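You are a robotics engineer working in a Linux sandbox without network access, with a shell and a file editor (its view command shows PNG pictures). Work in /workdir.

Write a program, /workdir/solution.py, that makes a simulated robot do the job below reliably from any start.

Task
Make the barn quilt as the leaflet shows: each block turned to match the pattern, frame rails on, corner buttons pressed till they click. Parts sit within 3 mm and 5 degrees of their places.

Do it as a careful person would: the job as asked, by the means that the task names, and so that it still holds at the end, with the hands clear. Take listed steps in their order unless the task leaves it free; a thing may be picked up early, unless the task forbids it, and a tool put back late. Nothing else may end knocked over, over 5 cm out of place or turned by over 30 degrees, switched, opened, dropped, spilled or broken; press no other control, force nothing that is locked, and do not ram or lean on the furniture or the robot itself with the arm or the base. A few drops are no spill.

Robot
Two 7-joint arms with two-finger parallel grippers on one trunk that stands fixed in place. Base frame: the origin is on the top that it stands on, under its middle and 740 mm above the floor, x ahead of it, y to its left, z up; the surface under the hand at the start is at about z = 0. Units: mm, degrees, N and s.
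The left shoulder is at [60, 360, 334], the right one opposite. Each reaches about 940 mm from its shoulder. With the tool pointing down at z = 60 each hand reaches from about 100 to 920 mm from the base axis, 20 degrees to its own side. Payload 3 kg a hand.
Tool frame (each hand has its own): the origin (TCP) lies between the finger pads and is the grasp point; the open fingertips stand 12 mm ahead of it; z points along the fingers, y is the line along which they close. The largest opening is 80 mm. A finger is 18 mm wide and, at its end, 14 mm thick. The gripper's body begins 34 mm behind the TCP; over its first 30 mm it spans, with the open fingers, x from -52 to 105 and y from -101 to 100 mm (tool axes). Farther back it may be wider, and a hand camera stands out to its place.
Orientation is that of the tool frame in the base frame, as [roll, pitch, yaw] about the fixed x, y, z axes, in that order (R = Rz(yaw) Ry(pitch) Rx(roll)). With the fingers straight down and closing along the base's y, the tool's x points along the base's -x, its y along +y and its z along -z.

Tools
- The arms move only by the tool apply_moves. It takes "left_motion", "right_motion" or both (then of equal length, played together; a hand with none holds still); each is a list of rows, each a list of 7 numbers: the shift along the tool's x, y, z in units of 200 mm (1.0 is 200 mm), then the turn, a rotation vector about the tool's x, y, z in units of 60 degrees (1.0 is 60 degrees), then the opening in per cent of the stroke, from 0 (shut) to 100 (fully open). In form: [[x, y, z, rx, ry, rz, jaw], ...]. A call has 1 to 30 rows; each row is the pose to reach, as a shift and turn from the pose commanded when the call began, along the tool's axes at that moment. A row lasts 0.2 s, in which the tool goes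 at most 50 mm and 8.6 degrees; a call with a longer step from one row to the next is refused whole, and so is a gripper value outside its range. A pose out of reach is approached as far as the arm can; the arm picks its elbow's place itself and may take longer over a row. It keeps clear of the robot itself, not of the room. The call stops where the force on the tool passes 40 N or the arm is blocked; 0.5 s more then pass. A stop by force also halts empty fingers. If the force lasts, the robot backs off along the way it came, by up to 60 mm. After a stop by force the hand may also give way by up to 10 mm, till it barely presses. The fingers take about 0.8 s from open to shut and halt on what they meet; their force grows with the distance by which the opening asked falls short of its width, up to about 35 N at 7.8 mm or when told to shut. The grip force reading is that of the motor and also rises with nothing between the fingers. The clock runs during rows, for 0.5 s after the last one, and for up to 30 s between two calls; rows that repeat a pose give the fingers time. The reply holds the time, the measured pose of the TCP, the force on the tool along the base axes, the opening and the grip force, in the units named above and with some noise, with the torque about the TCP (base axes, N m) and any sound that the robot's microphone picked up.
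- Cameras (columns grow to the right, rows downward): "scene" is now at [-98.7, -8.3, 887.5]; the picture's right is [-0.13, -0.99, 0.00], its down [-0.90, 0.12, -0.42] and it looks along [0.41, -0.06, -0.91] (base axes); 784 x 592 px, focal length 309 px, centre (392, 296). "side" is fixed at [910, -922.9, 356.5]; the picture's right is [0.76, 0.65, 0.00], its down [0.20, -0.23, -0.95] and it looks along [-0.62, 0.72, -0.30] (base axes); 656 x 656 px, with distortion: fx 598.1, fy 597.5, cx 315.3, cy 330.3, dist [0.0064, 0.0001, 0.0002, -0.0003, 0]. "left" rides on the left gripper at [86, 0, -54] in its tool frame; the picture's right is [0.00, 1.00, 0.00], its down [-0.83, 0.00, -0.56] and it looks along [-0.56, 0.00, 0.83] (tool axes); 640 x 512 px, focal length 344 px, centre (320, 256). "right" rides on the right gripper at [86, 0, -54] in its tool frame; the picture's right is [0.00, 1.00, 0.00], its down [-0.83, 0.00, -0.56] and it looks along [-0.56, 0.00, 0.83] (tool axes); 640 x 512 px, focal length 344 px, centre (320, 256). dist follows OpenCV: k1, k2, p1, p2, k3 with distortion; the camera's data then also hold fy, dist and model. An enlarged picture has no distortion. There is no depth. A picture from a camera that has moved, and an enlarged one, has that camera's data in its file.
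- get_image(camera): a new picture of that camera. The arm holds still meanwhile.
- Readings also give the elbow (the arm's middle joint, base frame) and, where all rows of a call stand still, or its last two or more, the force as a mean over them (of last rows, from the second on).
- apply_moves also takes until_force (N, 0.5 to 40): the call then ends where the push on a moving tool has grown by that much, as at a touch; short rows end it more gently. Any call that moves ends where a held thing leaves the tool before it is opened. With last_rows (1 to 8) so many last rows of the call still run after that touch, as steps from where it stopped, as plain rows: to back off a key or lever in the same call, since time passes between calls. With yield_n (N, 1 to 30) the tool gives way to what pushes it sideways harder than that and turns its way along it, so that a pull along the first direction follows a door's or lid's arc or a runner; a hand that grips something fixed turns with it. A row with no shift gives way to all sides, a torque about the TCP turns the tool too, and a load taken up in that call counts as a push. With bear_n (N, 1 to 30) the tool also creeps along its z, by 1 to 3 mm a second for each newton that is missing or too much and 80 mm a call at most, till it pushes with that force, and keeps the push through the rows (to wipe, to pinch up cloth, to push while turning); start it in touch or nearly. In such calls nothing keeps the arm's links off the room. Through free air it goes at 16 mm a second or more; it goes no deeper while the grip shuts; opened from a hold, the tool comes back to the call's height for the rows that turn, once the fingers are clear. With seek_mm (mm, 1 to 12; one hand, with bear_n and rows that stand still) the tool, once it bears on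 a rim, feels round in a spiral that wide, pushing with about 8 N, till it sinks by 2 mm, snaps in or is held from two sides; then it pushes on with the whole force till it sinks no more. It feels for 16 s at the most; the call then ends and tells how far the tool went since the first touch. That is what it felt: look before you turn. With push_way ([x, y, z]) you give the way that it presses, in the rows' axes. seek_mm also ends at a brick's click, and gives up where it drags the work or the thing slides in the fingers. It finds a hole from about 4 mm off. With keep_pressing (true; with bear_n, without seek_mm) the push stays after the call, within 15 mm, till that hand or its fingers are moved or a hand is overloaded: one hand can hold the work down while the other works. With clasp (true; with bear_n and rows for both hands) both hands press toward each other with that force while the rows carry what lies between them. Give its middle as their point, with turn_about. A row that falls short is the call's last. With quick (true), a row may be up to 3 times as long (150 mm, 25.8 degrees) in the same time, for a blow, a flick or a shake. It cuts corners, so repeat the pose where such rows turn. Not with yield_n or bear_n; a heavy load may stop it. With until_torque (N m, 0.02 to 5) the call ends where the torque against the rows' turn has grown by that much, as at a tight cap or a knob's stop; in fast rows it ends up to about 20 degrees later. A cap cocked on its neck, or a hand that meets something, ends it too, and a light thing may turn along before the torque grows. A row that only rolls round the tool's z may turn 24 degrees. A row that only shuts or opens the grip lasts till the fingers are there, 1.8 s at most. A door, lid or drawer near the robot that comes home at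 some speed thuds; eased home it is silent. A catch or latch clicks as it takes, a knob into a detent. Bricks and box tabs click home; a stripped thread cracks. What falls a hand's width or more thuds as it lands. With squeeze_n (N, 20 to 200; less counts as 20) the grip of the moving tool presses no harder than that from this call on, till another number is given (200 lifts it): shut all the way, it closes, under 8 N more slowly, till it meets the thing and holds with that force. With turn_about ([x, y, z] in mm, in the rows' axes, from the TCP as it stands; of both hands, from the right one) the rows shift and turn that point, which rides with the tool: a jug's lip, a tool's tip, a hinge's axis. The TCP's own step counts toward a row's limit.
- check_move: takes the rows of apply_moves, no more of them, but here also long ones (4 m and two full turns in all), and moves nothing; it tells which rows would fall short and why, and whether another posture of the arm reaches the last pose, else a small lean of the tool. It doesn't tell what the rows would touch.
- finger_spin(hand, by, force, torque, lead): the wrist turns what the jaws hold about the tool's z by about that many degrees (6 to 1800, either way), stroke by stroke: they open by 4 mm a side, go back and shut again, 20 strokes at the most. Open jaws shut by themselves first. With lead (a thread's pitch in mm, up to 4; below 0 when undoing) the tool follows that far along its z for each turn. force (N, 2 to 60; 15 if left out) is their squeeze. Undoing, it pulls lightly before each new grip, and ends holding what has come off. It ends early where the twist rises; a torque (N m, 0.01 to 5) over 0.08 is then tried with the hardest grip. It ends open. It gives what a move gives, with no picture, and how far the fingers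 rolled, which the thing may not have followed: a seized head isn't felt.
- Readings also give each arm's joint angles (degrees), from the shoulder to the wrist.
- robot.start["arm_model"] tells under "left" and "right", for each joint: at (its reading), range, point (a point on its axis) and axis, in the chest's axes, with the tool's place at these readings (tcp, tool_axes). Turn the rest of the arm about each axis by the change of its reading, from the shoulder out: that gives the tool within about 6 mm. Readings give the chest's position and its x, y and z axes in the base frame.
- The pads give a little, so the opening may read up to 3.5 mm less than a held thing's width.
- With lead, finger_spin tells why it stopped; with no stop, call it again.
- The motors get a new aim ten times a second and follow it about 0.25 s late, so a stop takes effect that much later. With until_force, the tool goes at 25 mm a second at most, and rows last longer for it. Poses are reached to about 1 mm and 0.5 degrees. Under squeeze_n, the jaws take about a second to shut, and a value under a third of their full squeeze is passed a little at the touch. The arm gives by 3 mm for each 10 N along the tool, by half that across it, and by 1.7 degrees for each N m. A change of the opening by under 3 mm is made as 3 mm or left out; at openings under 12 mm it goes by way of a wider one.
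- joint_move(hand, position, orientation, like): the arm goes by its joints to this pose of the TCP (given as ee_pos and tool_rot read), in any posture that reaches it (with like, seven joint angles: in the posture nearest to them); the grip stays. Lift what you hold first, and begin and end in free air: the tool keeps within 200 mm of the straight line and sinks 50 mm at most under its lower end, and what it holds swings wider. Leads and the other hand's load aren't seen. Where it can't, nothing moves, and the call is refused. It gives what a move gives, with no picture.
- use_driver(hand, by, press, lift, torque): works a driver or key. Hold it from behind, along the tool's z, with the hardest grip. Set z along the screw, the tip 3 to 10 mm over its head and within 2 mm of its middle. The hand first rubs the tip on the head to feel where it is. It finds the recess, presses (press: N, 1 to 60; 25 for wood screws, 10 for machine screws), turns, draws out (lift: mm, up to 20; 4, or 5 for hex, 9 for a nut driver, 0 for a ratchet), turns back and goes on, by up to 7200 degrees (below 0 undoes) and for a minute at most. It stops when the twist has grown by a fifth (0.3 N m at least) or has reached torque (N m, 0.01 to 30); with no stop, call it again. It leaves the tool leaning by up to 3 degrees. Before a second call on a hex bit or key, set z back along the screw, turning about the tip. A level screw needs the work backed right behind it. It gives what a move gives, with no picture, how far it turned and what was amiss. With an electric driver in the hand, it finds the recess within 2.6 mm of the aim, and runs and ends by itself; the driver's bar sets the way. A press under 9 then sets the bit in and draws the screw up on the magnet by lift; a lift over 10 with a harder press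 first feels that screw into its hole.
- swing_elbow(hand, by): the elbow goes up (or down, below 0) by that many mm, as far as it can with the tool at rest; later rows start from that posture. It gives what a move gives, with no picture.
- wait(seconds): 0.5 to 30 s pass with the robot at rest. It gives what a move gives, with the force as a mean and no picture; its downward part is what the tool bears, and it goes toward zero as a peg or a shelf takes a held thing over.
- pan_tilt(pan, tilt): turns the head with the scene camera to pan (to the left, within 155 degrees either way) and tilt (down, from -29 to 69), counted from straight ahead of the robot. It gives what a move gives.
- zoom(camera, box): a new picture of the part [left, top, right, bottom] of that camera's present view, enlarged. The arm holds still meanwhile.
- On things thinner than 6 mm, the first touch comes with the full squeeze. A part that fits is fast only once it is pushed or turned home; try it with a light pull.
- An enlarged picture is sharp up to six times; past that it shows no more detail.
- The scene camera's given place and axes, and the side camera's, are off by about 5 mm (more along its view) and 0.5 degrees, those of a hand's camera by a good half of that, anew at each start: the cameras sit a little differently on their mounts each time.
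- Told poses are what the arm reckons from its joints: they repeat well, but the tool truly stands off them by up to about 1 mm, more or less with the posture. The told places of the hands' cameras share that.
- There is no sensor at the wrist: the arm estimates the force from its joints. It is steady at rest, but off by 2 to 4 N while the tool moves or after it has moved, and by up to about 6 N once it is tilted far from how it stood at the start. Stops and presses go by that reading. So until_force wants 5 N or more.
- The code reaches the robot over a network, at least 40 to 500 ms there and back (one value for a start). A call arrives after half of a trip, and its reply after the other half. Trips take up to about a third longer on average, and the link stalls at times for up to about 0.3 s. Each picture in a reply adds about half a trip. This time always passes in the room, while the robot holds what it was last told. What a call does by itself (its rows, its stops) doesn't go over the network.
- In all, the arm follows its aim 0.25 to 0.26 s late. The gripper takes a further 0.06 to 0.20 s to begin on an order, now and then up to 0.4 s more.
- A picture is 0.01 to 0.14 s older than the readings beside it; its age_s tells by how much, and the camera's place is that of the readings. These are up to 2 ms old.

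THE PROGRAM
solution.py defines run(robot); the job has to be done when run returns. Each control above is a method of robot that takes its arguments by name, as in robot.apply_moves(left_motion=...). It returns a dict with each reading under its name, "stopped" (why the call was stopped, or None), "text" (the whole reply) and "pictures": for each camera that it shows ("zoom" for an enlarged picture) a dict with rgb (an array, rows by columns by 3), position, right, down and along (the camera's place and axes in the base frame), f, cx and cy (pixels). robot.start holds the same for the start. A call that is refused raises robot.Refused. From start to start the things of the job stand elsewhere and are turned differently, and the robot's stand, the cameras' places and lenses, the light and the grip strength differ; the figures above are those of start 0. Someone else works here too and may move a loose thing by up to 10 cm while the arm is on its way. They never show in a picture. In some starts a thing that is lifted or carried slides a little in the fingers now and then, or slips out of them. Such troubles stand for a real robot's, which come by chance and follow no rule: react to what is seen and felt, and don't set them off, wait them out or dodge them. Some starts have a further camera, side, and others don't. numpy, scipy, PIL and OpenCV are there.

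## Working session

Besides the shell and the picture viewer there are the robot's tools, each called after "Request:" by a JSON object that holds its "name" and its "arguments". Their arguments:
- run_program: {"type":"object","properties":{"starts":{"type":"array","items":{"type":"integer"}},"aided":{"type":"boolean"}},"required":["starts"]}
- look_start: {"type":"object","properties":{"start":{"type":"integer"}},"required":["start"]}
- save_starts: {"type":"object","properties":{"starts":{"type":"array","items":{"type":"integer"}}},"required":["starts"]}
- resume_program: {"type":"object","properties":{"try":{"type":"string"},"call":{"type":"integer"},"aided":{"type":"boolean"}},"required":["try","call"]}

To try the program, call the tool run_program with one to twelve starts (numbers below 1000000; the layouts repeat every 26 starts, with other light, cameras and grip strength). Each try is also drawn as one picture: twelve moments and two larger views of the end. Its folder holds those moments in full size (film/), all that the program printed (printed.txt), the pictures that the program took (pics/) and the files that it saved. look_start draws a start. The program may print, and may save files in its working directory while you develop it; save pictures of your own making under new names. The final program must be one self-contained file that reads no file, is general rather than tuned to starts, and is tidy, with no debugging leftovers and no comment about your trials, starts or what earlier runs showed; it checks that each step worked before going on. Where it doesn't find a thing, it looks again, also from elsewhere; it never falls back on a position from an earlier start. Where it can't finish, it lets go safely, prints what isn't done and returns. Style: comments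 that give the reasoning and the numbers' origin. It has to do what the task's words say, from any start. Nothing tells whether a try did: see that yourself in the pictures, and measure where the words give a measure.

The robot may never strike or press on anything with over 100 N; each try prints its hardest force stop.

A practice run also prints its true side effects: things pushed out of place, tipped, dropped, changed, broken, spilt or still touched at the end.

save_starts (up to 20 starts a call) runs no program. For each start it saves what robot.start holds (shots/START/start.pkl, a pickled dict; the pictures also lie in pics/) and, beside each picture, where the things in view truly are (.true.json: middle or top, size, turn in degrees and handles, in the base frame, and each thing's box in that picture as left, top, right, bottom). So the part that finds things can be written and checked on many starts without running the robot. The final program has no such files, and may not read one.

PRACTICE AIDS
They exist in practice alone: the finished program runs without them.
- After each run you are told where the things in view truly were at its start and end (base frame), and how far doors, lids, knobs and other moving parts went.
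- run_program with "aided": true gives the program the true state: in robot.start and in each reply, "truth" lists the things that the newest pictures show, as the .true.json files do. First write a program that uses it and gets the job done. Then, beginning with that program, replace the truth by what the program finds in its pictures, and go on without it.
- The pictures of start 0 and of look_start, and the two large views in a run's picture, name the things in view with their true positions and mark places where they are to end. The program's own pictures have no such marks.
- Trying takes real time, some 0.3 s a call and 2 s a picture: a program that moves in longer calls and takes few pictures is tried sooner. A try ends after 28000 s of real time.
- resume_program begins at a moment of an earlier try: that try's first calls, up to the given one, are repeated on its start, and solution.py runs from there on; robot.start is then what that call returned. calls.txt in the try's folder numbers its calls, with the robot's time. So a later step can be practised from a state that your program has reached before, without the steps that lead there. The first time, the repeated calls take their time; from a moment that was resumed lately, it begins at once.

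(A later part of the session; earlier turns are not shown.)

```bash
cd /workdir; cat src/e_room.py src/g_rig.py src/h_map.py
```

```text
# ---------------------------------------------------------------------------------- the room

# The leaflet is an A3 sheet leaning back at 62 degrees on a foot; its frame has the origin in
# the middle of the lower edge and x toward the wall.
LEAFLET_HALF, LEAFLET_BACK, LEAFLET_TOP, LEAFLET_FOOT = 210.0, 140.0, 270.0, 195.0
SLOPE = np.array([LEAFLET_BACK, 0, LEAFLET_TOP])
LEAFLET_SOLID = np.vstack([lattice([0], np.linspace(-LEAFLET_HALF, LEAFLET_HALF, 9), [0]) + share * edge
                           for share in np.linspace(0, 1, 7) for edge in (SLOPE, np.array([LEAFLET_FOOT, 0, 0]))])
# The head's mast as the cameras show it: a round foot, a plate across it and a leaning pole.
MAST_FOOT_RADIUS, MAST_FOOT_TOP = 50.0, 42.0
PLATE_MIDDLE, PLATE_HALF = np.array([-14.0, 0, 92]), np.array([86.0, 28, 10])
POLE_FOOT, POLE_AXIS, POLE_RADIUS = np.array([11.0, 0, 0]), np.array([-0.158, 0, 0.987]), 18.0
# The robot keeps its hands out of a cylinder of this radius and height round each arm's base.
BASE_RADIUS, BASE_TOP = 112.0, 158.0
BASE_PLATE_RADIUS = 102.0      # the white plate under each arm


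def outside(*distances):
    """The distance from a solid, given those from its faces, which stand square to each other."""
    return np.sqrt(sum(np.maximum(d, 0) ** 2 for d in distances)) + np.minimum(np.max(distances, 0), 0)


def ball_gaps(points, centres, radii):
    """How far each point is from the nearest of the balls."""
    squares = (points ** 2).sum(-1)[..., None] - 2 * points @ np.swapaxes(centres, -1, -2) + (centres ** 2).sum(-1)[..., None, :]
    return (np.sqrt(np.maximum(squares, 0)) - radii).min(-1)


def hide_robot(view, postures, own=None):
    """Hide the mast and the arms; of the hand that carries the camera only the fingers show."""
    view.hide(circle(MAST_FOOT_RADIUS + 5, 0, MAST_FOOT_TOP + 5))
    view.hide(circle(40, MAST_FOOT_TOP, 105))
    view.hide(PLATE_MIDDLE + lattice(*[(-1, 1)] * 3) * (PLATE_HALF + 5))
    pole = POLE_FOOT + np.arange(100, 790, 25)[:, None] * POLE_AXIS
    view.hide((pole[:, None] + circle(POLE_RADIUS + 5, 0, sides=8)).reshape(-1, 3))
    for hand, q in postures.items():
        view.hide(circle(BASE_PLATE_RADIUS, 0, 15) + [*SHOULDERS[hand], 0])
        frames = link_frames(hand, q)
        shown = BALL_LINK < (5 if hand == own else 9)
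        view.hide_balls(ball_centres(frames)[shown], BALL_RADIUS[shown] + 6)
        if hand != own:
            view.hide(apply(frames[8], finger_points(STROKE + 10)))


def hide_fingers(view, opening):
    """Hide the camera's own fingers, with 1.5 mm to spare and more while its mount is in doubt."""
    spare = 1.5 if view.camera.calibrated else 6.0
    tool = view.told @ inverse(CAMERA)
    pad = lattice((-FINGER_HALF - spare, FINGER_HALF + spare), (-spare - 1.5, FINGER_THICK + spare), (FINGERTIP + spare, -10))
    root = np.r_[pad[pad[:, 2] < 0] * [1, 1, 0.3], lattice((-11 - spare, 13 + spare), (5 - spare, 40 + spare), (-30, -45))]
    for side, piece in itertools.product((1, -1), (pad, root)):
        view.hide(apply(tool, (piece + [0, opening / 2, 0]) * [1, side, 1]))


class Room:
    """The things that stay: the table, the wall behind it, the leaflet and other clutter."""

    def __init__(self, view):
        self.eye = view.T[:3, 3]
        self.table, self.half = self.find_table(view)
        self.leaflet = self.find_leaflet(view)
        self.clutter = np.zeros((0, 3))

    def find_clutter(self, view):
        """With the kit hidden in the view: what covers the table both at its surface and 50 mm
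        up is some tall thing.  It is kept as the middles of a layer of balls."""
        nodes, tall = grid_over(self.area(25), 8.0)
        for z in (0, 50):
            other = ~np.isin(view.labels_at(nodes + [0, 0, z]), (TABLE, UNSEEN))
            tall &= cv2.blur(np.float32(other), (5, 5)) > 0.55
        self.clutter = nodes[::3, ::3][opened(tall, 4)[::3, ::3] > 0] + [0, 0, 70]

    def area(self, margin=0.0):
        return apply(self.table, box_corners(*(self.half - margin), 0))[:, :2]

    @staticmethod
    def find_table(view):
        """The rectangle round the table's colour that lies along most of its visible border.
        Its x axis points across it, to the wall."""
        nodes, _ = grid_over(np.array([(-700, -1100), (1200, 1000)]), 6.0)
        labels = view.labels_at(nodes)
        _, patches, sizes, _ = cv2.connectedComponentsWithStats(opened(labels == TABLE, 5))
        table = (patches > 0) & (sizes[patches, cv2.CC_STAT_AREA] > 300)
        if table.sum() < 5000:
            raise Setback("the table is not to be seen")
        rim = table & (cv2.erode(np.uint8(table), np.ones((3, 3))) == 0)
        true_edge = cv2.dilate(np.uint8((labels != TABLE) & (labels != UNSEEN)), np.ones((3, 3)))[rim] > 0
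        yaws = np.arange(-45, 45, 0.5)
        turned = apply(turn(2, -yaws), nodes[rim])[..., :2]
        low, high = turned.min(1, keepdims=True), turned.max(1, keepdims=True)
        k = np.exp(-np.minimum(turned - low, high - turned).min(2) / 8)[:, true_edge].sum(1).argmax()
        middle, half = (low + high)[k, 0] / 2, (high - low)[k, 0] / 2
        T = turn(2, yaws[k]) @ shift(*middle)
        return (T, half) if half[0] < half[1] else (T @ turn(2, -np.copysign(90, yaws[k])), half[::-1])

    def find_leaflet(self, view):
        """The sheet's white border with table beside it and below it; it stands near the wall."""
        across = np.linspace(-1, 1, 15)[:, None] * [0, LEAFLET_HALF - 7, 0]
        sides = np.vstack([share * SLOPE + [[0, -1, 0], [0, 1, 0]] * np.array(LEAFLET_HALF) for share in np.linspace(0.05, 0.5, 8)])
        border = np.r_[across + 0.035 * SLOPE, sides * [1, 0.97, 1]]
        beside = np.r_[across - [9, 0, 0], sides * [1, 1.04, 1]]
        table = np.r_[votes(len(border), white=1.0, table=-1.0), votes(len(beside), white=-0.5, table=1.0)]
        wall = self.half[0]
        centres = apply(self.table, lattice(np.arange(wall - 380, wall - 120, 9), np.arange(-350, 350, 12), [0]))
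        yaws = yaw_of(self.table) + np.arange(-24, 25, 3.0)
        for _ in range(2):      # a coarse and a fine search; the fine one takes the middle of the best
            scores, best = best_turns(view, np.r_[border, beside], table, centres, yaws)
            top = scores >= scores.max() - 0.01
            found = flat(*centres[top, :2].mean(0), best[top].mean())
            centres = apply(found, lattice(np.arange(-12, 13, 2), np.arange(-21, 22, 3), [0]))
            yaws = yaw_of(found) + np.arange(-3, 3.1, 0.5)
        if scores.max() < 0.3:
            raise Setback("the leaflet is not to be seen")
        return found

    def clearance(self, points):
        """How far points are from these things and the mast, beyond a margin for each of them
        that covers the doubt of its place."""
        x, y, z = np.moveaxis(points, -1, 0)
        wall = self.half[0] - (points - self.table[:3, 3]) @ self.table[:3, 0] - 30
        u, v, _ = np.moveaxis((points - self.leaflet[:3, 3]) @ self.leaflet[:3, :3], -1, 0)
        front = np.maximum((z * LEAFLET_BACK - u * LEAFLET_TOP) / np.linalg.norm(SLOPE), z - LEAFLET_TOP)
        leaflet = outside(front, np.abs(v) - LEAFLET_HALF) - 15
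        foot = outside(np.hypot(x, y) - MAST_FOOT_RADIUS, z - MAST_FOOT_TOP) - 3
        plate = outside(*np.moveaxis(np.abs(points - PLATE_MIDDLE) - PLATE_HALF, -1, 0)) - 4
        pole = np.hypot(y, (points - POLE_FOOT) @ np.cross(POLE_AXIS, [0, 1, 0])) - POLE_RADIUS - 16
        gaps = [wall, leaflet, foot, plate, pole]
        if len(self.clutter):
            gaps.append(ball_gaps(points, self.clutter, 60.0))
        return np.min(gaps, 0)


# --------------------------------------------------------------------------------- the robot

ROW_UNITS = np.repeat([200.0, np.radians(60)], 3)
# A move by the joints has to stay near the straight line, so long ones are cut into such pieces.
JOINT_STRIDE = np.array([65, 45, 65, 55, 110, 110, 330])


class Rig:
    """The robot's controls and its latest readings, in the terms of this program."""

    def __init__(self, robot):
        self.robot, self.reading = robot, robot.start
        self.cameras = {name: Camera() for name in ("scene", "left", "right")}
        self.openings = {hand: self.width(hand) for hand in SHOULDERS}
        self.refused = {hand: [] for hand in SHOULDERS}      # poses that the robot would not take

    def posture(self, hand):
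        return np.array(self.reading[hand + "_joint angles"]) * SIGNS[hand] + ZEROS[hand]

    def tool(self, hand):
        angles = self.reading[hand + "_tool_rot"]
        return pose(self.reading[hand + "_ee_pos"], Rotation.from_euler("xyz", angles, degrees=True).as_matrix())

    def width(self, hand):
        return self.reading[hand + "_width"]

    def call(self, control, **arguments):
        try:
            self.reading = control(**arguments)
        except self.robot.Refused as refusal:
            raise Setback(f"the robot refused: {refusal}") from None

    def rows(self, hand, poses):
        back, jaw = inverse(self.tool(hand)), float(np.clip(100 * self.openings[hand] / STROKE, 0, 100))
        return {hand + "_motion": [(step_of(back @ T) / ROW_UNITS).tolist() + [jaw] for T in poses]}

    def move(self, hand, waypoints, opening=None, stride=40.0):
        """Straight through the waypoints, in calls that turn the hand by less than half a turn."""
        if opening is not None:
            self.openings[hand] = opening
        while len(waypoints):
            poses = along(self.tool(hand), waypoints, stride)
            poses, waypoints = poses[:22], poses[22:]
            self.call(self.robot.apply_moves, **self.rows(hand, poses))
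            self.check_slip()
            tool = self.tool(hand)
            if self.reading["stopped"] or np.linalg.norm(tool[:3, 3] - poses[-1][:3, 3]) > 6 or angle_between(tool, poses[-1]) > 4:
                self.refused[hand] += [min(poses, key=lambda T: pose_distance(T, tool)), poses[-1]]
                raise Setback(f"the {hand} hand fell short of its aim: {self.reading['stopped'] or 'out of reach'}")

    def check_slip(self):
        if "left the tool" in (self.reading["stopped"] or ""):
            raise Setback("a part has slipped out of the fingers")

    def feel(self, hand, goal, force, stride):
        """Go to a goal unless the push grows by so much on the way; tells whether it did.  The
        arm stops 0.25 s late and gives 3 mm for 10 N, so a touch overshoots by 4 N a mm of stride."""
        poses = between(self.tool(hand), goal, stride)
        for first in range(0, len(poses), 30):
            self.call(self.robot.apply_moves, **self.rows(hand, poses[first:first + 30]), until_force=force)
            self.check_slip()
            if self.reading["stopped"]:
                return True
        return False

    def seek(self, hand):
        """Bear straight down with 8 N and feel in a spiral of 5 mm for a way to sink."""
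        tool = self.tool(hand)
        self.call(self.robot.apply_moves, **self.rows(hand, [tool] * 3), bear_n=8, seek_mm=5, push_way=(-tool[2, :3]).tolist())

    def heard_click(self):
        return bool(re.search("heard:.*(snap|click)", self.reading["text"]))

    def jaws(self, hand, opening):
        self.openings[hand] = opening
        self.call(self.robot.apply_moves, **self.rows(hand, [self.tool(hand)]))
        return self.width(hand)

    def confirm(self, hand, poses):
        """Have the robot's own control try a way in thought; it knows its limits best."""
        poses = poses[:2] + poses[2:-1][::1 + len(poses) // 27] + poses[-1:]
        short = re.search(r"fall short: rows? (\d+)", self.robot.check_move(**self.rows(hand, poses))["text"])
        if short:
            self.refused[hand].append(poses[min(int(short[1]), len(poses)) - 1])
            raise Setback(f"the {hand} arm can't go the planned way")

    def swing(self, hand, route):
        """Move by the joints through the postures of a route."""
        for goal in route:
            start = self.posture(hand)
            pieces = int((np.abs(goal - start) / JOINT_STRIDE).max()) + 1
            for k in range(pieces):
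                self.joint_move(hand, start + (goal - start) * (k + 1) / pieces)

    def joint_move(self, hand, q, halvings=2):
        T = tool_at(hand, q)
        try:
            self.call(self.robot.joint_move, hand=hand, position=T[:3, 3].tolist(), like=((q - ZEROS[hand]) * SIGNS[hand]).tolist(),
                      orientation=Rotation.from_matrix(T[:3, :3]).as_euler("xyz", degrees=True).tolist())
        except Setback:
            if not halvings:
                self.refused[hand].append(T)
                raise
            self.joint_move(hand, (self.posture(hand) + q) / 2, halvings - 1)
            self.joint_move(hand, q, halvings - 1)
        if self.reading["stopped"] or apart(hand, self.posture(hand), q) > 80:
            self.refused[hand].append(self.tool(hand) if self.reading["stopped"] else T)
            raise Setback(f"the {hand} arm did not come to its posture")

    def view(self, picture, name):
        view = View(picture, self.cameras[name])
        hide_robot(view, {hand: self.posture(hand) for hand in SHOULDERS}, name)
        if name in SHOULDERS:
            hide_fingers(view, self.width(name))
        return view

    def look(self, name):
        """A picture from rest: an arm creeps on by half a millimetre after its move has ended."""
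        self.call(self.robot.wait, seconds=0.5)
        return self.view(self.robot.get_image(camera=name)["pictures"][name], name)

    def zoom(self, whole, point, radius):
        """The part of the head camera's view that shows the table within radius of a point."""
        local = whole.local(point)
        size = np.array(whole.labels.shape[::-1])
        half = np.minimum(radius * whole.focal / local[2] * size / size[1], size / 2)
        middle = np.clip(whole.pixels(local), half, size - half)
        box = [int(value) for value in np.r_[middle - half, middle + half]]
        return self.view(self.robot.zoom(camera="scene", box=box)["pictures"]["zoom"], "scene")


# ----------------------------------------------------------------------------------- the map

SIGHT = 330.0      # a hand camera is trusted this far over the table
CLOSE_UP = 0.8     # mm to a pixel: from 275 mm or less, a part is measured well enough to grip it


def colour_share(view, kind, T, colours):
    """The share of a part's visible top that shows these colours; NaN if little of it is in view."""
    labels = view.labels_at(apply(T, kind.top))
    seen = labels != UNSEEN
    return (labels == colours)[seen].mean() if seen.mean() > 0.3 else np.nan


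class Map:
    """What is known of the table: the board, the loose parts and where it was seen to be bare."""

    def __init__(self, room):
        self.room, self.board, self.parts = room, Board(np.eye(4)), []
        self.nodes, self.inside = grid_over(room.area(20), 10.0)
        self.surface = np.full(self.inside.shape, UNSEEN)
        self.stale = False      # set when the map has proved wrong

    def board_solids(self):
        return [apply(self.board.T, solid) for solid in self.board.solids()]

    def ground(self, without=()):
        return Ground(self.board_solids() + [part.corners() for part in self.parts if part not in without])

    def strays(self):
        return [part for part in self.parts if part.astray()]

    def loose(self, kind):
        """The parts of a kind that lie flat on the table with nothing on them."""
        return [part for part in self.parts if part.kind is kind and not any(part.meets(stray) for stray in self.strays())]

    def lacks(self, kind):
        return sum(part.kind is kind for part in self.parts) < len(self.board.open_places(kind))

    def area_near(self, point, radius):
        size, area = cv2.intersectConvexConvex(footprint(self.room.area(15)), footprint(circle(radius, 0) + point))
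        return area[:, 0].astype(float) if size > 1000 else self.room.area(15)

    def hide_fixtures(self, view):
        view.hide(apply(self.room.leaflet, LEAFLET_SOLID))

    def survey(self, views):
        """Make the map anew from the head's whole view and enlarged pieces of it.  The pose of
        the board is kept if they agree with it, since a hand camera measures it better."""
        board, room = self.board, self.room
        fits = [find_board(view, board, room.area(90)) for view in views]
        best = max(filter(None, fits), key=lambda fit: fit.count * fit.share, default=None)
        if best and gap(best.T, board.T) > 4:
            board.T = levelled(best.T)
        elif not best and (not board.seated() or (views[0].labels_at(apply(board.T, BOARD_FACE)) == TABLE).sum() > 8):
            raise Setback("the board is not to be seen")
        self.parts, room.clutter = self.strays(), room.clutter[:0]
        for view in views[1:]:
            self.observe(view, 1500)
        room.find_clutter(views[0].without(self.board_solids() + [part.corners() for part in self.parts if not part.kind.round]))
        self.parts = [part for part in self.parts if room.clearance(part.T[None, :3, 3])[0] > -15]
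        self.stale = False

    def track_board(self, view):
        """Measure the board anew if the view shows it.  Gives the fit, with its height, or None.
        Its long edges fit in wrong poses too, so it counts as moved only if that fits much better."""
        board = self.board

        def face_shows(T, label):
            return (view.labels_at(apply(T, BOARD_FACE)) == label).sum()

        in_view = len(BOARD_FACE) - face_shows(board.T, UNSEEN)
        gone = face_shows(board.T, TABLE) > 3
        if gap(view.T, board.T) > SIGHT or in_view < (8 if gone else 18):
            return None
        pieces, prior = board.pieces(view), doubt([4, 4, 1], [0.2, 0.2, 2])
        fits = [Fit([view], board.T, pieces, prior, (3, 1.5))]
        if fits[0].share < 0.75 or gone:
            fits += [Fit([view], board.T @ shift(*offset), pieces, prior) for offset in circle(9, 0, sides=6)]
            fits.append(find_board(view, board, self.area_near(board.T[:3, 3], 160)))
        fit = max((fit for fit in fits if fit and fit.share > 0.5 and fit.count > 20 and face_shows(fit.T, TABLE) < 3),
                  key=lambda fit: fit.share + 0.1 * (fit is fits[0]), default=None)
        if fit is None and gone:
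            self.stale = True
            raise Setback("the board is not where it was")
        if fit is None or fit.spread[:2].max() > 1.5:
            return None
        board.T = levelled(fit.T)
        return fit

    def observe(self, view, radius):
        """Enter the loose parts that a view shows within radius of the camera, and forget those
        in whose place it shows the table.  Gives the parts that it showed."""
        near = self.inside & (np.linalg.norm(self.nodes[..., :2] - view.T[:2, 3], axis=-1) < radius)
        labels = view.labels_at(self.nodes)
        self.surface = np.where(near & (labels != UNSEEN), labels, self.surface)
        self.parts = [part for part in self.parts if not colour_share(view, part.kind, part.T, TABLE) > 0.6]
        area, shown = self.area_near(view.T[:3, 3], radius), []
        rest = view.without(self.board_solids() + [stray.corners() for stray in self.strays()])
        for kind in STEPS:
            if kind is BUTTON:      # the white patches of the blocks must not pass for buttons
                rest = rest.without([part.corners() for part in self.parts if part.kind.patch is not None])
            for T in find_parts(rest, kind, area):
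                part = Part(kind, T, np.linalg.norm(T[:3, 3] - view.T[:3, 3]) / view.focal)
                if not any(part.meets(other) for other in shown) and self.room.clearance(T[None, :3, 3])[0] > -15:
                    shown.append(self.enter(part))
        return shown

    def enter(self, part):
        """A part that is found again keeps its identity, and the sharper of two like measures."""
        met = [other for other in self.parts if part.meets(other) and not other.astray()]
        same = next((other for other in met if other.kind is part.kind and gap(other.T, part.T) < 30), None)
        self.parts = [other for other in self.parts if other is same or other not in met]
        if same is None:
            self.parts.append(part)
            return part
        if part.blur < 1.3 * same.blur or gap(part.T, same.T) > 6 * part.blur:
            same.T, same.blur = part.kind.nearest_turn(part.T, same.T), part.blur
        return same

    def free_spots(self, part, hand, shunned):
        """Goals for setting a part aside: bare table, clear of everything by a finger's room,
        where the arm that builds (hand) has easy reach and the mast doesn't bar the way to the
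        board; those near the part and the board come first."""
        bare = np.uint8(self.inside & (self.surface == TABLE))
        for points in [apply(self.board.T, SLAB), *shunned] + [other.corners() for other in self.parts]:
            cv2.fillConvexPoly(bare, np.int32(np.rint((footprint(points) - self.nodes[0, 0, :2]) / 10)), 0)
        elbow_room = 10 * cv2.distanceTransform(np.pad(bare, 1), cv2.DIST_L2, 5)[1:-1, 1:-1]
        spots = self.nodes[elbow_room > np.hypot(*part.kind.half) + 35]
        radius = np.linalg.norm(spots[:, :2] - SHOULDERS[hand], axis=1)
        spots = spots[(radius > 310) & (radius < 660) & (spots[:, 0] > 100) & (self.room.clearance(spots + [0, 0, 100]) > 125)]
        costs = np.linalg.norm(spots - part.T[:3, 3], axis=1) / 100 + np.linalg.norm(spots - self.board.T[:3, 3], axis=1) / 150
        chosen = []
        for k in np.argsort(costs):
            if len(chosen) < 12 and (np.linalg.norm(spots[chosen] - spots[k], axis=1) > 55).all():
                chosen.append(k)
        return [(flat(*spots[k, :2], yaw_of(part.T) + spin) @ rest, costs[k] + abs(spin) / 60 + cost, None)
                for k in chosen for spin in (0, 50, -50, 100, -100, 150, -150) for rest, cost in part.rests()]

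    def seat_taken(self, views, kind):
        """The pose of an open place that shows its part's colours from all sides; or None."""
        for place in self.board.open_places(kind):
            T = self.board.T @ place.on_board
            shares = np.array([colour_share(view, kind, T, kind.top_colours) for view in views])
            if (shares > 0.85).sum() > 1 and not (shares < 0.85).any() and not place.pressed_again:
                return None if any(Part(kind, T).meets(stray) for stray in self.strays()) else T
        return None

    def news(self, view, kind):
        return with_news(view, kind, self.parts + self.board.seated())

    def add_found(self, part):
        if not part.astray():
            part.T = levelled(part.T)
        self.parts.append(part)

    def odd_spots(self, views, kind):
        """Where views from the head show the colours of a kind that no known part accounts for."""
        nodes, inside = grid_over(self.room.area(10), 4.0)
        nodes = nodes + [0, 0, 15]
        odd = np.any([self.news(view, kind).labels_at(nodes) >= NEW for view in views], 0)
        _, patches, sizes, _ = cv2.connectedComponentsWithStats(opened(odd & inside & (self.room.clearance(nodes) > -15), 3))
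        return [nodes[patches == k].mean(0) for k in 1 + np.argsort(-sizes[1:, cv2.CC_STAT_AREA])]

    def blind_spot(self, near):
        """The middle of a patch of table, big enough for a part, that no picture has shown; or None."""
        blind = self.inside & (self.surface == UNSEEN) & (self.room.clearance(self.nodes + [0, 0, 15]) > 0)
        blind &= ball_gaps(self.nodes, BASE_CENTRES, BASE_RADII) > 10
        spots = self.nodes[opened(blind, 3) > 0]
        return spots[np.linalg.norm(spots - near, axis=1).argmin()] if len(spots) else None

    def give_up_on(self, spot):
        self.surface[(np.linalg.norm(self.nodes - spot, axis=-1) < 60) & (self.surface == UNSEEN)] = WOOD
```

```bash
cd /workdir; cat src/f_plan.py
```

```text
# ------------------------------------------------------------------------------------ motion

HOVER = 30.0          # this far above a grasp the fingertips clear even an upright button
FREE_AIR = 55.0       # moves by the joints keep the whole hand above this height
MOVING, WRIST = BALL_LINK >= 2, BALL_LINK >= 6
SHOULDER, LIMB = (BALL_LINK >= 1) & (BALL_LINK <= 3), (BALL_LINK >= 3) & (BALL_LINK <= 7)
BASE_CENTRES = np.vstack([BALL_CENTRE[BALL_LINK == 0] + [*at, 0] for at in SHOULDERS.values()])
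BASE_RADII = np.tile(BALL_RADIUS[BALL_LINK == 0], 2)
# The robot's own check lets the hand camera come 14 mm nearer to a base than its ball would.
KEPT_OFF = (BALL_RADIUS - 14 * (np.arange(len(BALL_RADIUS)) == CAMERA_BALL))[WRIST]
AJAR = 30.0           # the opening of an empty hand on its way
EMPTY_HAND = hand_points(AJAR)
EMPTY_FINGERS = np.r_[lattice((-12, 12), (-32, -11, 11, 32), (FINGERTIP + 4, -8)), lattice((-12, 12), (-45, 45), [-30])]      # ajar or shut
JOINT_EFFORT = np.array([1, 1, 1, 1, 0.6, 0.6, 0.3])


def effort(q, other):
    """How far apart postures are, in degrees; the joints of the wrist move less of the arm."""
    return np.linalg.norm((q - other) * JOINT_EFFORT, axis=-1)


class Ground:
    """The heights of what lies on the table, on a 1 mm grid; each thing is grown by 2 mm."""
    CORNER, SIZE = np.array([-800, -1200]), np.array([2100, 2400])

    def __init__(self, solids):
        self.heights, self.top = np.zeros(self.SIZE, np.uint8), 0
        for points in sorted(solids, key=lambda points: points[:, 2].max()):
            hull = cv2.convexHull(self.cells(points)[:, ::-1].copy())
            self.top = int(round(points[:, 2].max()))
            cv2.fillConvexPoly(self.heights, hull, self.top)
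            cv2.polylines(self.heights, [hull], True, self.top, 3)

    def cells(self, points):
        return np.clip(np.rint(points[..., :2] - self.CORNER), 0, self.SIZE - 1).astype(np.int32)

    def over(self, points):
        i, j = np.moveaxis(self.cells(points), -1, 0)
        return points[..., 2] - self.heights[i, j]

    def headroom(self, T, points):
        """How far the lowest of the points stays above the ground, at each of the poses T."""
        return self.over(apply(T, points)).min(-1)


class Motion:
    """Where one arm can go while the other stands in a given posture.  A load is a set of points
    in the tool frame: the fingers and what they hold."""

    def __init__(self, hand, room, other_posture, refused):
        self.hand, self.room, self.refused = hand, room, refused
        frames = link_frames(OTHER[hand], other_posture)
        self.other = np.r_[ball_centres(frames), [frames[8, :3, 3]]], np.r_[BALL_RADIUS, 50]

    def gaps(self, q, load):
        """What is left of each margin in postures q; the margins cover the model's errors."""
        frames = link_frames(self.hand, q)
        balls, tool = ball_centres(frames), frames[..., 8, :, :]
        moving, wrist, load = balls[..., MOVING, :], balls[..., WRIST, :], apply(tool, load)
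        gaps = [np.minimum(self.room.clearance(moving), ball_gaps(moving, *self.other) - 18) - BALL_RADIUS[MOVING],
                ball_gaps(wrist, balls[..., SHOULDER, :], BALL_RADIUS[SHOULDER]) - BALL_RADIUS[WRIST] - 12,
                balls[..., LIMB, 2] - BALL_RADIUS[LIMB] - 45,
                np.minimum(self.room.clearance(load), ball_gaps(load, BASE_CENTRES, BASE_RADII) - 3)]
        for at in SHOULDERS.values():
            gaps.append(outside(np.linalg.norm(wrist[..., :2] - at, axis=-1) - BASE_RADIUS, wrist[..., 2] - BASE_TOP) - KEPT_OFF)
        # The robot won't take a posture with the elbow both folded shut and swung far to the side.
        swing = np.abs(np.sin(np.radians(q[..., 1:3])).prod(-1, keepdims=True))
        gaps.append(np.maximum(300 * (0.47 - swing), 5 * (q[..., 3:4] + 161)))
        gaps += [pose_distance(tool, T)[..., None] - 20 for T in self.refused]
        return np.concatenate(gaps, -1)

    def awkwardness(self, q, load):
        """Grows to 3 at a margin or a joint's stop, and with a twisted forearm: there the robot's
        control parts from this model.  It is infinite past a margin."""
        clearance, slack = self.gaps(q, load).min(-1), np.minimum(q - LOWEST, HIGHEST - q).min(-1)
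        cost = np.maximum(15 - clearance, 0) / 5 + np.maximum(6 - slack, 0) / 2 + np.maximum(np.abs(q[..., 4]) - 75, 0) / 15
        return np.where(clearance > 0, cost, np.inf)

    def settle(self, guesses, goals, load):
        """The postures that guesses lead to at goal poses, and their awkwardness."""
        q, arrived = reach(self.hand, guesses, goals, 25)
        return q, np.where(arrived, self.awkwardness(q, load), np.inf)

    def solve(self, goals, load):
        """The same without guesses; the elbow is swung aside only where that helps much."""
        postures, costs = np.zeros((len(goals), 7)), np.full(len(goals), np.inf)
        for swing in (0, 45, -45):
            todo = np.flatnonzero(costs > 3)
            if len(todo):
                q, cost = self.settle(first_guess(self.hand, goals[todo], swing), goals[todo], load)
                better = cost + abs(swing) / 30 < costs[todo]
                postures[todo[better]], costs[todo[better]] = q[better], cost[better] + abs(swing) / 30
        return postures, costs

    def descend(self, guesses, ends, load):
        """Settle at the height of a carry over each end pose, then down at it."""
        above, high_cost = self.settle(guesses, shift(z=30) @ ends, load)
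        q, cost = self.settle(above, ends, load)
        return q, np.maximum(cost, high_cost)

    def follow(self, q, paths, load):
        """The first of these paths of poses that the arm can follow from posture q, and its
        posture at the end; or None.  Where it starts inside a margin, it may go no deeper; a
        joint that starts at its stop may use what was to spare there."""
        least = np.minimum(self.gaps(q, load) - 2, 0)
        lowest, highest = LOWEST - 2.5 * (q < LOWEST + 1), HIGHEST + 2.5 * (q > HIGHEST - 1)
        length = max(map(len, paths))
        poses = np.array([path + path[-1:] * (length - len(path)) for path in paths])
        alive, postures = np.arange(len(paths)), np.tile(q, (len(paths), 1))
        for k in range(length):
            moved, arrived = reach(self.hand, postures, poses[alive, k], 6, lowest, highest)
            good = arrived & (np.abs(moved - postures).max(1) < 25) & (self.gaps(moved, load) > least).all(1)
            alive, postures = alive[good], moved[good]
            if not len(alive):
                return None
        return paths[alive[0]], postures[0]

    def polar(self, T):
        x, y = np.moveaxis(T[..., :2, 3] - SHOULDERS[self.hand], -1, 0)
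        return np.hypot(x, y), np.degrees(np.arctan2(y, x))

    def way_out(self, q, T, load, lift=HOVER):
        """From a pose near the table straight up by lift, then into free air, slanting off where
        the way up is barred."""
        outward, hover = turn(2, self.polar(T)[1])[:3, :3], shift(z=lift) @ T
        ends = [(0, 0, 70), (50, 0, 50), (100, 0, 35), (-70, 0, 35), (0, 70, 35), (0, -70, 35)]
        return self.follow(q, [along(T, [hover, shift(*outward @ end) @ hover]) for end in ends], load)

    def swung(self, q, A, B):
        """Postures q at poses A, turned by the first and last joints to face poses B.  The last
        joint's range is under a full turn, which decides the way round."""
        q, sweep = q.copy(), self.polar(B)[1] - self.polar(A)[1]
        q[..., 0] += sweep
        q[..., 6] = wrap(q[..., 6] + sweep - heading(B) + heading(A))
        return q

    def arc(self, A, toward, spin):
        """From pose A round the arm's axis to above another pose; the wrist turns by spin."""
        (r0, a0), (r1, a1) = self.polar(A), self.polar(toward)
        count = int(max(np.hypot(r1 - r0, np.radians(a1 - a0) * max(r0, r1)) / 38, abs(a1 - a0 + spin) / 7.5)) + 1
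        share = np.arange(1, count + 1) / count
        poses = turn(2, share * (a1 - a0 + spin)) @ pose((0, 0, A[2, 3]), A[:3, :3])
        azimuth = turn(2, a0 + share * (a1 - a0))
        poses[:, :2, 3] = SHOULDERS[self.hand] + (r0 + share * (r1 - r0))[:, None] * azimuth[:, :2, 0]
        return list(poses)

    def carry(self, q, start, A, B, end, load):
        """Up from start to A, level to B and down to end.  If the direct arc is barred, the wrist
        is turned at some point in the open, or the arm sweeps round at another radius with the
        wrist turned before or after.  Gives what follow gives."""
        spin = q[6] - self.swung(q, A, B)[6]
        middle = (A[:3, 3] + B[:3, 3]) / 2
        vias = [shift(*middle + offset) for offset in lattice(*[(0, 130, -130, 260, -260)] * 2, [0])]
        vias = sorted((V for V in vias if 260 < self.polar(V)[0] < 680), key=lambda V: gap(A, V) + gap(V, B))
        detours = [[(via, 0), (via, spin), (B, 0)] for via in vias[:10]]
        for radius, first in itertools.product((430, 360, 300, 250), (0, spin)):
            out, back = (flat(*SHOULDERS[self.hand], self.polar(T)[1]) @ shift(radius) for T in (A, B))
            detours.append([(out, first), (back, 0), (B, spin - first)])
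        for routes in ([[(B, spin)]], detours):
            ways = [between(start, A) for _ in routes]
            for way, legs in zip(ways, routes):
                for toward, leg_spin in legs:
                    way += self.arc(way[-1], toward, leg_spin)
                way += along(way[-1], [B, end])
            found = self.follow(q, ways, load)
            if found:
                return found
        return None

    def in_free_air(self, q):
        """The gaps of postures for a move by the joints with an empty hand.  With the wrist near
        or behind the first axis, the robot may choose another posture than the one asked for."""
        frames = link_frames(self.hand, q)
        lowest = apply(frames[..., 8, :, :], EMPTY_HAND)[..., 2].min(-1)
        more = [lowest - FREE_AIR, self.polar(frames[..., 5, :, :])[0] - 150, 5 * (q[..., 1] + 50)]
        return np.concatenate([self.gaps(q, EMPTY_FINGERS), np.stack(more, -1)], -1)

    def passable(self, A, B, least):
        """Which of the straight moves of the joints from postures A to B keep the least gaps."""
        clear = np.ones(len(A), bool)
        for stride in (20, 3):      # degrees; the coarse pass sorts out most at little cost
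            if clear.any():
                start, step = A[clear, None], (B - A)[clear, None]
                shares = np.linspace(0, 1, 3 + int((np.abs(step) * JOINT_EFFORT).max() / stride))
                clear[clear] = (self.in_free_air(start + shares[:, None] * step) > least).all((1, 2))
        return clear

    def stops_between(self, start, goal):
        """Free postures that mix the joints of two others; most have the arm pulled in or up."""
        stops = start + RANDOM.uniform(-0.1, 1.1, (600, 7)) * (goal - start)
        stops[:, :2] += RANDOM.normal((0, -10), (25, 12), (600, 2))
        stops[150:, [1, 3]] = RANDOM.uniform((-45, -165), (25, -45), (450, 2))
        stops[150:, [2, 4]] *= RANDOM.uniform(0, 1, (450, 1))
        stops[150:, 5] = np.maximum(stops[150:, 1] - stops[150:, 3], 50)
        stops = np.clip(stops, LOWEST, HIGHEST)
        return RANDOM.permutation(stops[self.in_free_air(stops).min(1) > 12])[:200]

    def route(self, start, goal):
        """Postures that lead from start to goal by straight moves of the joints, or None.
        Trees of such moves grow from both ends over a set of stops until they share one."""
        least = np.minimum(self.in_free_air(np.array([start, goal])).min(0) - 2, 0)
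        if self.passable(start[None], goal[None], least)[0]:
            return [goal]
        nodes = np.r_[[start, goal], self.stops_between(start, goal)]
        untried = [effort(nodes[:, None], nodes) for _ in range(2)]
        trees = [{0: [0]}, {1: [1]}]      # each stop of a tree with the way to it
        for _ in range(8):
            for tree, efforts in zip(trees, untried):
                inner, outer = np.array(list(tree)), np.setdiff1d(range(len(nodes)), list(tree))
                nearest = inner[efforts[np.ix_(outer, inner)].argmin(1)]
                efforts[outer, nearest] = np.inf
                clear = self.passable(nodes[nearest], nodes[outer], least)
                tree.update({k: tree[j] + [k] for j, k in zip(nearest[clear], outer[clear])})
            ways = [nodes[trees[0][k] + trees[1][k][-2::-1]] for k in trees[0].keys() & trees[1].keys()]
            if ways:
                return list(min(ways, key=lambda way: (effort(way[:-1], way[1:]) + 40).sum())[1:])
        return None

    def viewpoints(self, target, distance, tilts=(10, 30)):
        """Postures that show a point a little above the middle of the picture, where the fingers
        don't cover it, with the yaw of each; the least awkward and the first tilt come first."""
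        poses = np.array([tool_pose((0, 0, 0), yaw, tilt) for tilt in tilts for yaw in range(0, 360, 20)])
        poses[:, :3, 3] = target - apply(poses @ CAMERA, distance * np.array([[0, -0.1, 1]]))[:, 0]
        postures, costs = self.solve(poses, EMPTY_FINGERS)
        costs += np.arange(len(poses)) // 18 / 2
        costs[apply(poses, EMPTY_HAND)[..., 2].min(1) < FREE_AIR + 15] = np.inf
        return [(postures[k], heading(poses[k])) for k in np.argsort(costs, kind="stable") if costs[k] < np.inf]


# ------------------------------------------------------------------------------------ grasps

def grasp_pose(x, y, tip_height, yaw, tilt):
    """The tool over a point with the lowest corner of its fingers at a given height."""
    drop = FINGERTIP * np.cos(np.radians(tilt)) + FINGER_HALF * abs(np.sin(np.radians(tilt)))
    return tool_pose((x, y, tip_height + drop), yaw, tilt)


def part_grasps(part, aside):
    """Tool poses in a part's frame, each with a cost that grows with its oddness.

    On the board a finger ends up over a neighbour, so the depth of the grip is how far the part
    must drop when let go.  With 11.5 mm it is already between its neighbours, and it can still
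    slide some way in the fingers.  A lying button is gripped below its widest line.
    To set a part aside, odder grasps will do."""
    frame, half = part.stance()
    square = abs(half[0] - half[1]) < 1
    disc = square and part.kind.round
    depth = 19.0 if part.toppled() else 14.0 if disc else 11.5
    offsets = [0] if disc else [0, 0.43, -0.43] + [0.22, -0.22] * (part.kind is RAIL) + [0.72, -0.72] * aside
    tilts = {0: 0, 15: 1, -12: 2, 30: 3, **({42: 5, 52: 7, -26: 7} if aside else {})}
    for yaw, offset, tilt, shallow in itertools.product(range(0, 360, 30 if disc else 90 if square else 180), offsets, tilts, (0, 4.5)):
        x, y, _ = turn(2, yaw)[:3, 0] * offset * half[0]
        grasp = grasp_pose(x, y, 2 * half[2] - depth + shallow, yaw, tilt)
        if not (np.abs(apply(grasp, HAND_UNDERSIDE) - [0, 0, half[2]]) < half + 4).all(1).any():
            yield frame @ grasp, tilts[tilt] + 4 * abs(offset) + 1.2 * shallow


def stud_grasps():
    """The board is slid by a stud, best by the middle one; the fingertips stay 2 mm above it."""
    for x, y, yaw, tilt in itertools.product(*[(0, PITCH, -PITCH)] * 2, range(0, 360, 90), (0, 15, 30)):
        yield grasp_pose(x, y, BOARD_TOP + 2, yaw, tilt), tilt / 15 + np.hypot(x, y) / 20


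def release_lift(ground, tools, width):
    """How far above these poses the hand must stop so that it can open 2 mm above the ground."""
    return np.maximum(2 - np.minimum(*(ground.headroom(tools, hand_points(width + k)) for k in (0, 10))), 0)


class Plan:
    """How one hand takes a thing of some width and where it brings it.  grasp is the tool in the
    thing's frame, entry the posture in free air from which the hand comes down, and way the poses
    with the thing."""

    def __init__(self, hand, thing, width, grasp, opening, entry, way, goal, place=None):
        self.hand, self.thing, self.width, self.grasp, self.opening = hand, thing, width, grasp, opening
        self.entry, self.way, self.goal, self.place = entry, way, goal, place
        self.abandoned = False      # once set, one try has been made to bring the thing elsewhere


def picks(motion, ground, T, width, grasps, plays=(20, 12, 7)):
    """Those grasps of a thing at T that have room and reach: (cost, grasp, opening, posture)."""
    poses, costs = (np.array(column) for column in zip(*grasps))
    fits = np.array([ground.headroom(T @ poses, hand_points(width + play)) > 0.5 for play in plays])
    keep = np.flatnonzero(fits.any(0))
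    postures, awkward = motion.solve(T @ poses[keep], finger_points(width + plays[0])[::2])
    narrow = fits.argmax(0)
    return [(costs[k] + extra + 2 * narrow[k], poses[k], width + plays[narrow[k]], q)
            for k, q, extra in zip(keep, postures, awkward) if extra < np.inf]


def carry_way(motion, ground, q, part, width, grasp, goal):
    """The way of a part to its release over goal, and the last posture; or None.  It is carried
    just above the tallest thing on the table, so that a slip is a short fall."""
    height = max(ground.top, QUILT_TOP) + 18
    start, end = part.T @ grasp, goal @ grasp
    A, B = (shift(z=height - apply(T, part.kind.corners)[:, 2].min()) @ T @ grasp for T in (part.T, goal))
    lift = shift(z=release_lift(ground, end, width))
    load = np.r_[finger_points(width + 10)[::2], apply(inverse(grasp), part.kind.foot)]
    return motion.carry(q, start, A, lift @ B if part.toppled() else B, lift @ end, load)


def plan_transfer(motion, ground, parts, goals, aside, posture, worst):
    """The simplest way to bring one of these like parts to one of the goals, which are
    (pose, cost, place), for an arm that now stands in a given posture; or None.  At the goal
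    the arm's awkwardness may not pass worst."""
    width, grasps = 2 * parts[0].stance()[1][1], list(part_grasps(parts[0], aside))
    fingers, tool, takes = finger_points(width + 10)[::2], tool_at(motion.hand, posture), []
    for part in parts:
        for cost, grasp, opening, q in picks(motion, ground, part.T, width, grasps):
            there = gap(part.T @ grasp, tool) < 110 and angle_between(part.T @ grasp, tool) < 6      # no reason to leave
            takes.append((cost + effort(q, posture) / 100 - 1.5 * there, grasp, q, part, opening))
    if not takes:
        return None
    take_costs, take_grasps, take_postures = (np.array(column) for column in list(zip(*takes))[:3])
    goal_poses, goal_costs = (np.array(column) for column in list(zip(*goals))[:2])
    ends = goal_poses[None] @ take_grasps[:, None]
    lifts = np.array([release_lift(ground, row, width) for row in ends])
    ends[..., 2, 3] += lifts
    costs = take_costs[:, None] + goal_costs + lifts / (1.5 if aside else 6)
    costs[lifts > (60 if parts[0].toppled() else 0.5 if aside else 14.5)] = np.inf
    order, tries = np.argsort(costs, axis=None)[:min(6000, np.isfinite(costs).sum())], 0
    for first in range(0, len(order), 400):
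        i, j = np.unravel_index(order[first:first + 400], costs.shape)
        guesses = motion.swung(take_postures[i], tool_at(motion.hand, take_postures[i]), ends[i, j])
        postures, awkward = motion.descend(np.clip(guesses, LOWEST, HIGHEST), ends[i, j], fingers)
        total = np.where(awkward <= worst, costs[i, j] + awkward + effort(postures, take_postures[i]) / 100, np.inf)
        for k in np.argsort(total)[:min(12, np.isfinite(total).sum())]:
            (_, grasp, q, part, opening), (goal, _, place) = takes[i[k]], goals[j[k]]
            entry = motion.way_out(q, part.T @ grasp, finger_points(opening)[::2])
            way = entry and carry_way(motion, ground, q, part, width, grasp, goal)
            if way and motion.awkwardness(way[1], fingers) <= worst and motion.way_out(way[1], way[0][-1], fingers):
                return Plan(motion.hand, part, width, grasp, opening, entry[1], way[0], goal, place)
            tries += 1
        if tries > 60:
            break
    return None


def serves(motion, T, places):
    """Whether the arm has an easy grasp for each of these places of a board at T."""
    for kind in reversed(STEPS):      # the outer places are the first to be out of reach
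        wanted = [place.on_board for place in places if place.kind is kind]
        easy = np.array([grasp for grasp, cost in part_grasps(Part(kind, T), False) if cost < 3.1])
        if wanted:
            ends = (shift(z=10) @ T @ np.array(wanted)[:, None] @ easy).reshape(-1, 4, 4)
            _, costs = motion.descend(first_guess(motion.hand, ends, 0), ends, finger_points(2 * kind.half[1] + 10)[::2])
            if (costs.reshape(len(wanted), -1).min(1) > 2).any():
                return False
    return True


def plan_slide(motion, ground, board, goal):
    """How to slide the bare board to a goal by one of its studs; or None.  The studs stand 24 mm
    apart, which leaves a finger 5 mm on each side."""
    takes = picks(motion, ground, board.T, 2 * STUD_HALF, stud_grasps(), plays=(10,))
    for _, grasp, opening, q in sorted(takes, key=lambda take: take[0])[:15]:
        load = finger_points(opening)[::2]
        entry = motion.way_out(q, board.T @ grasp, load)
        way = entry and motion.follow(q, [[T @ grasp for T in between(board.T, goal, 15, 4)]], load)
        if way and motion.way_out(way[1], way[0][-1], load):
            return Plan(motion.hand, board, 2 * STUD_HALF, grasp, opening, entry[1], way[0], goal)
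    return None
```

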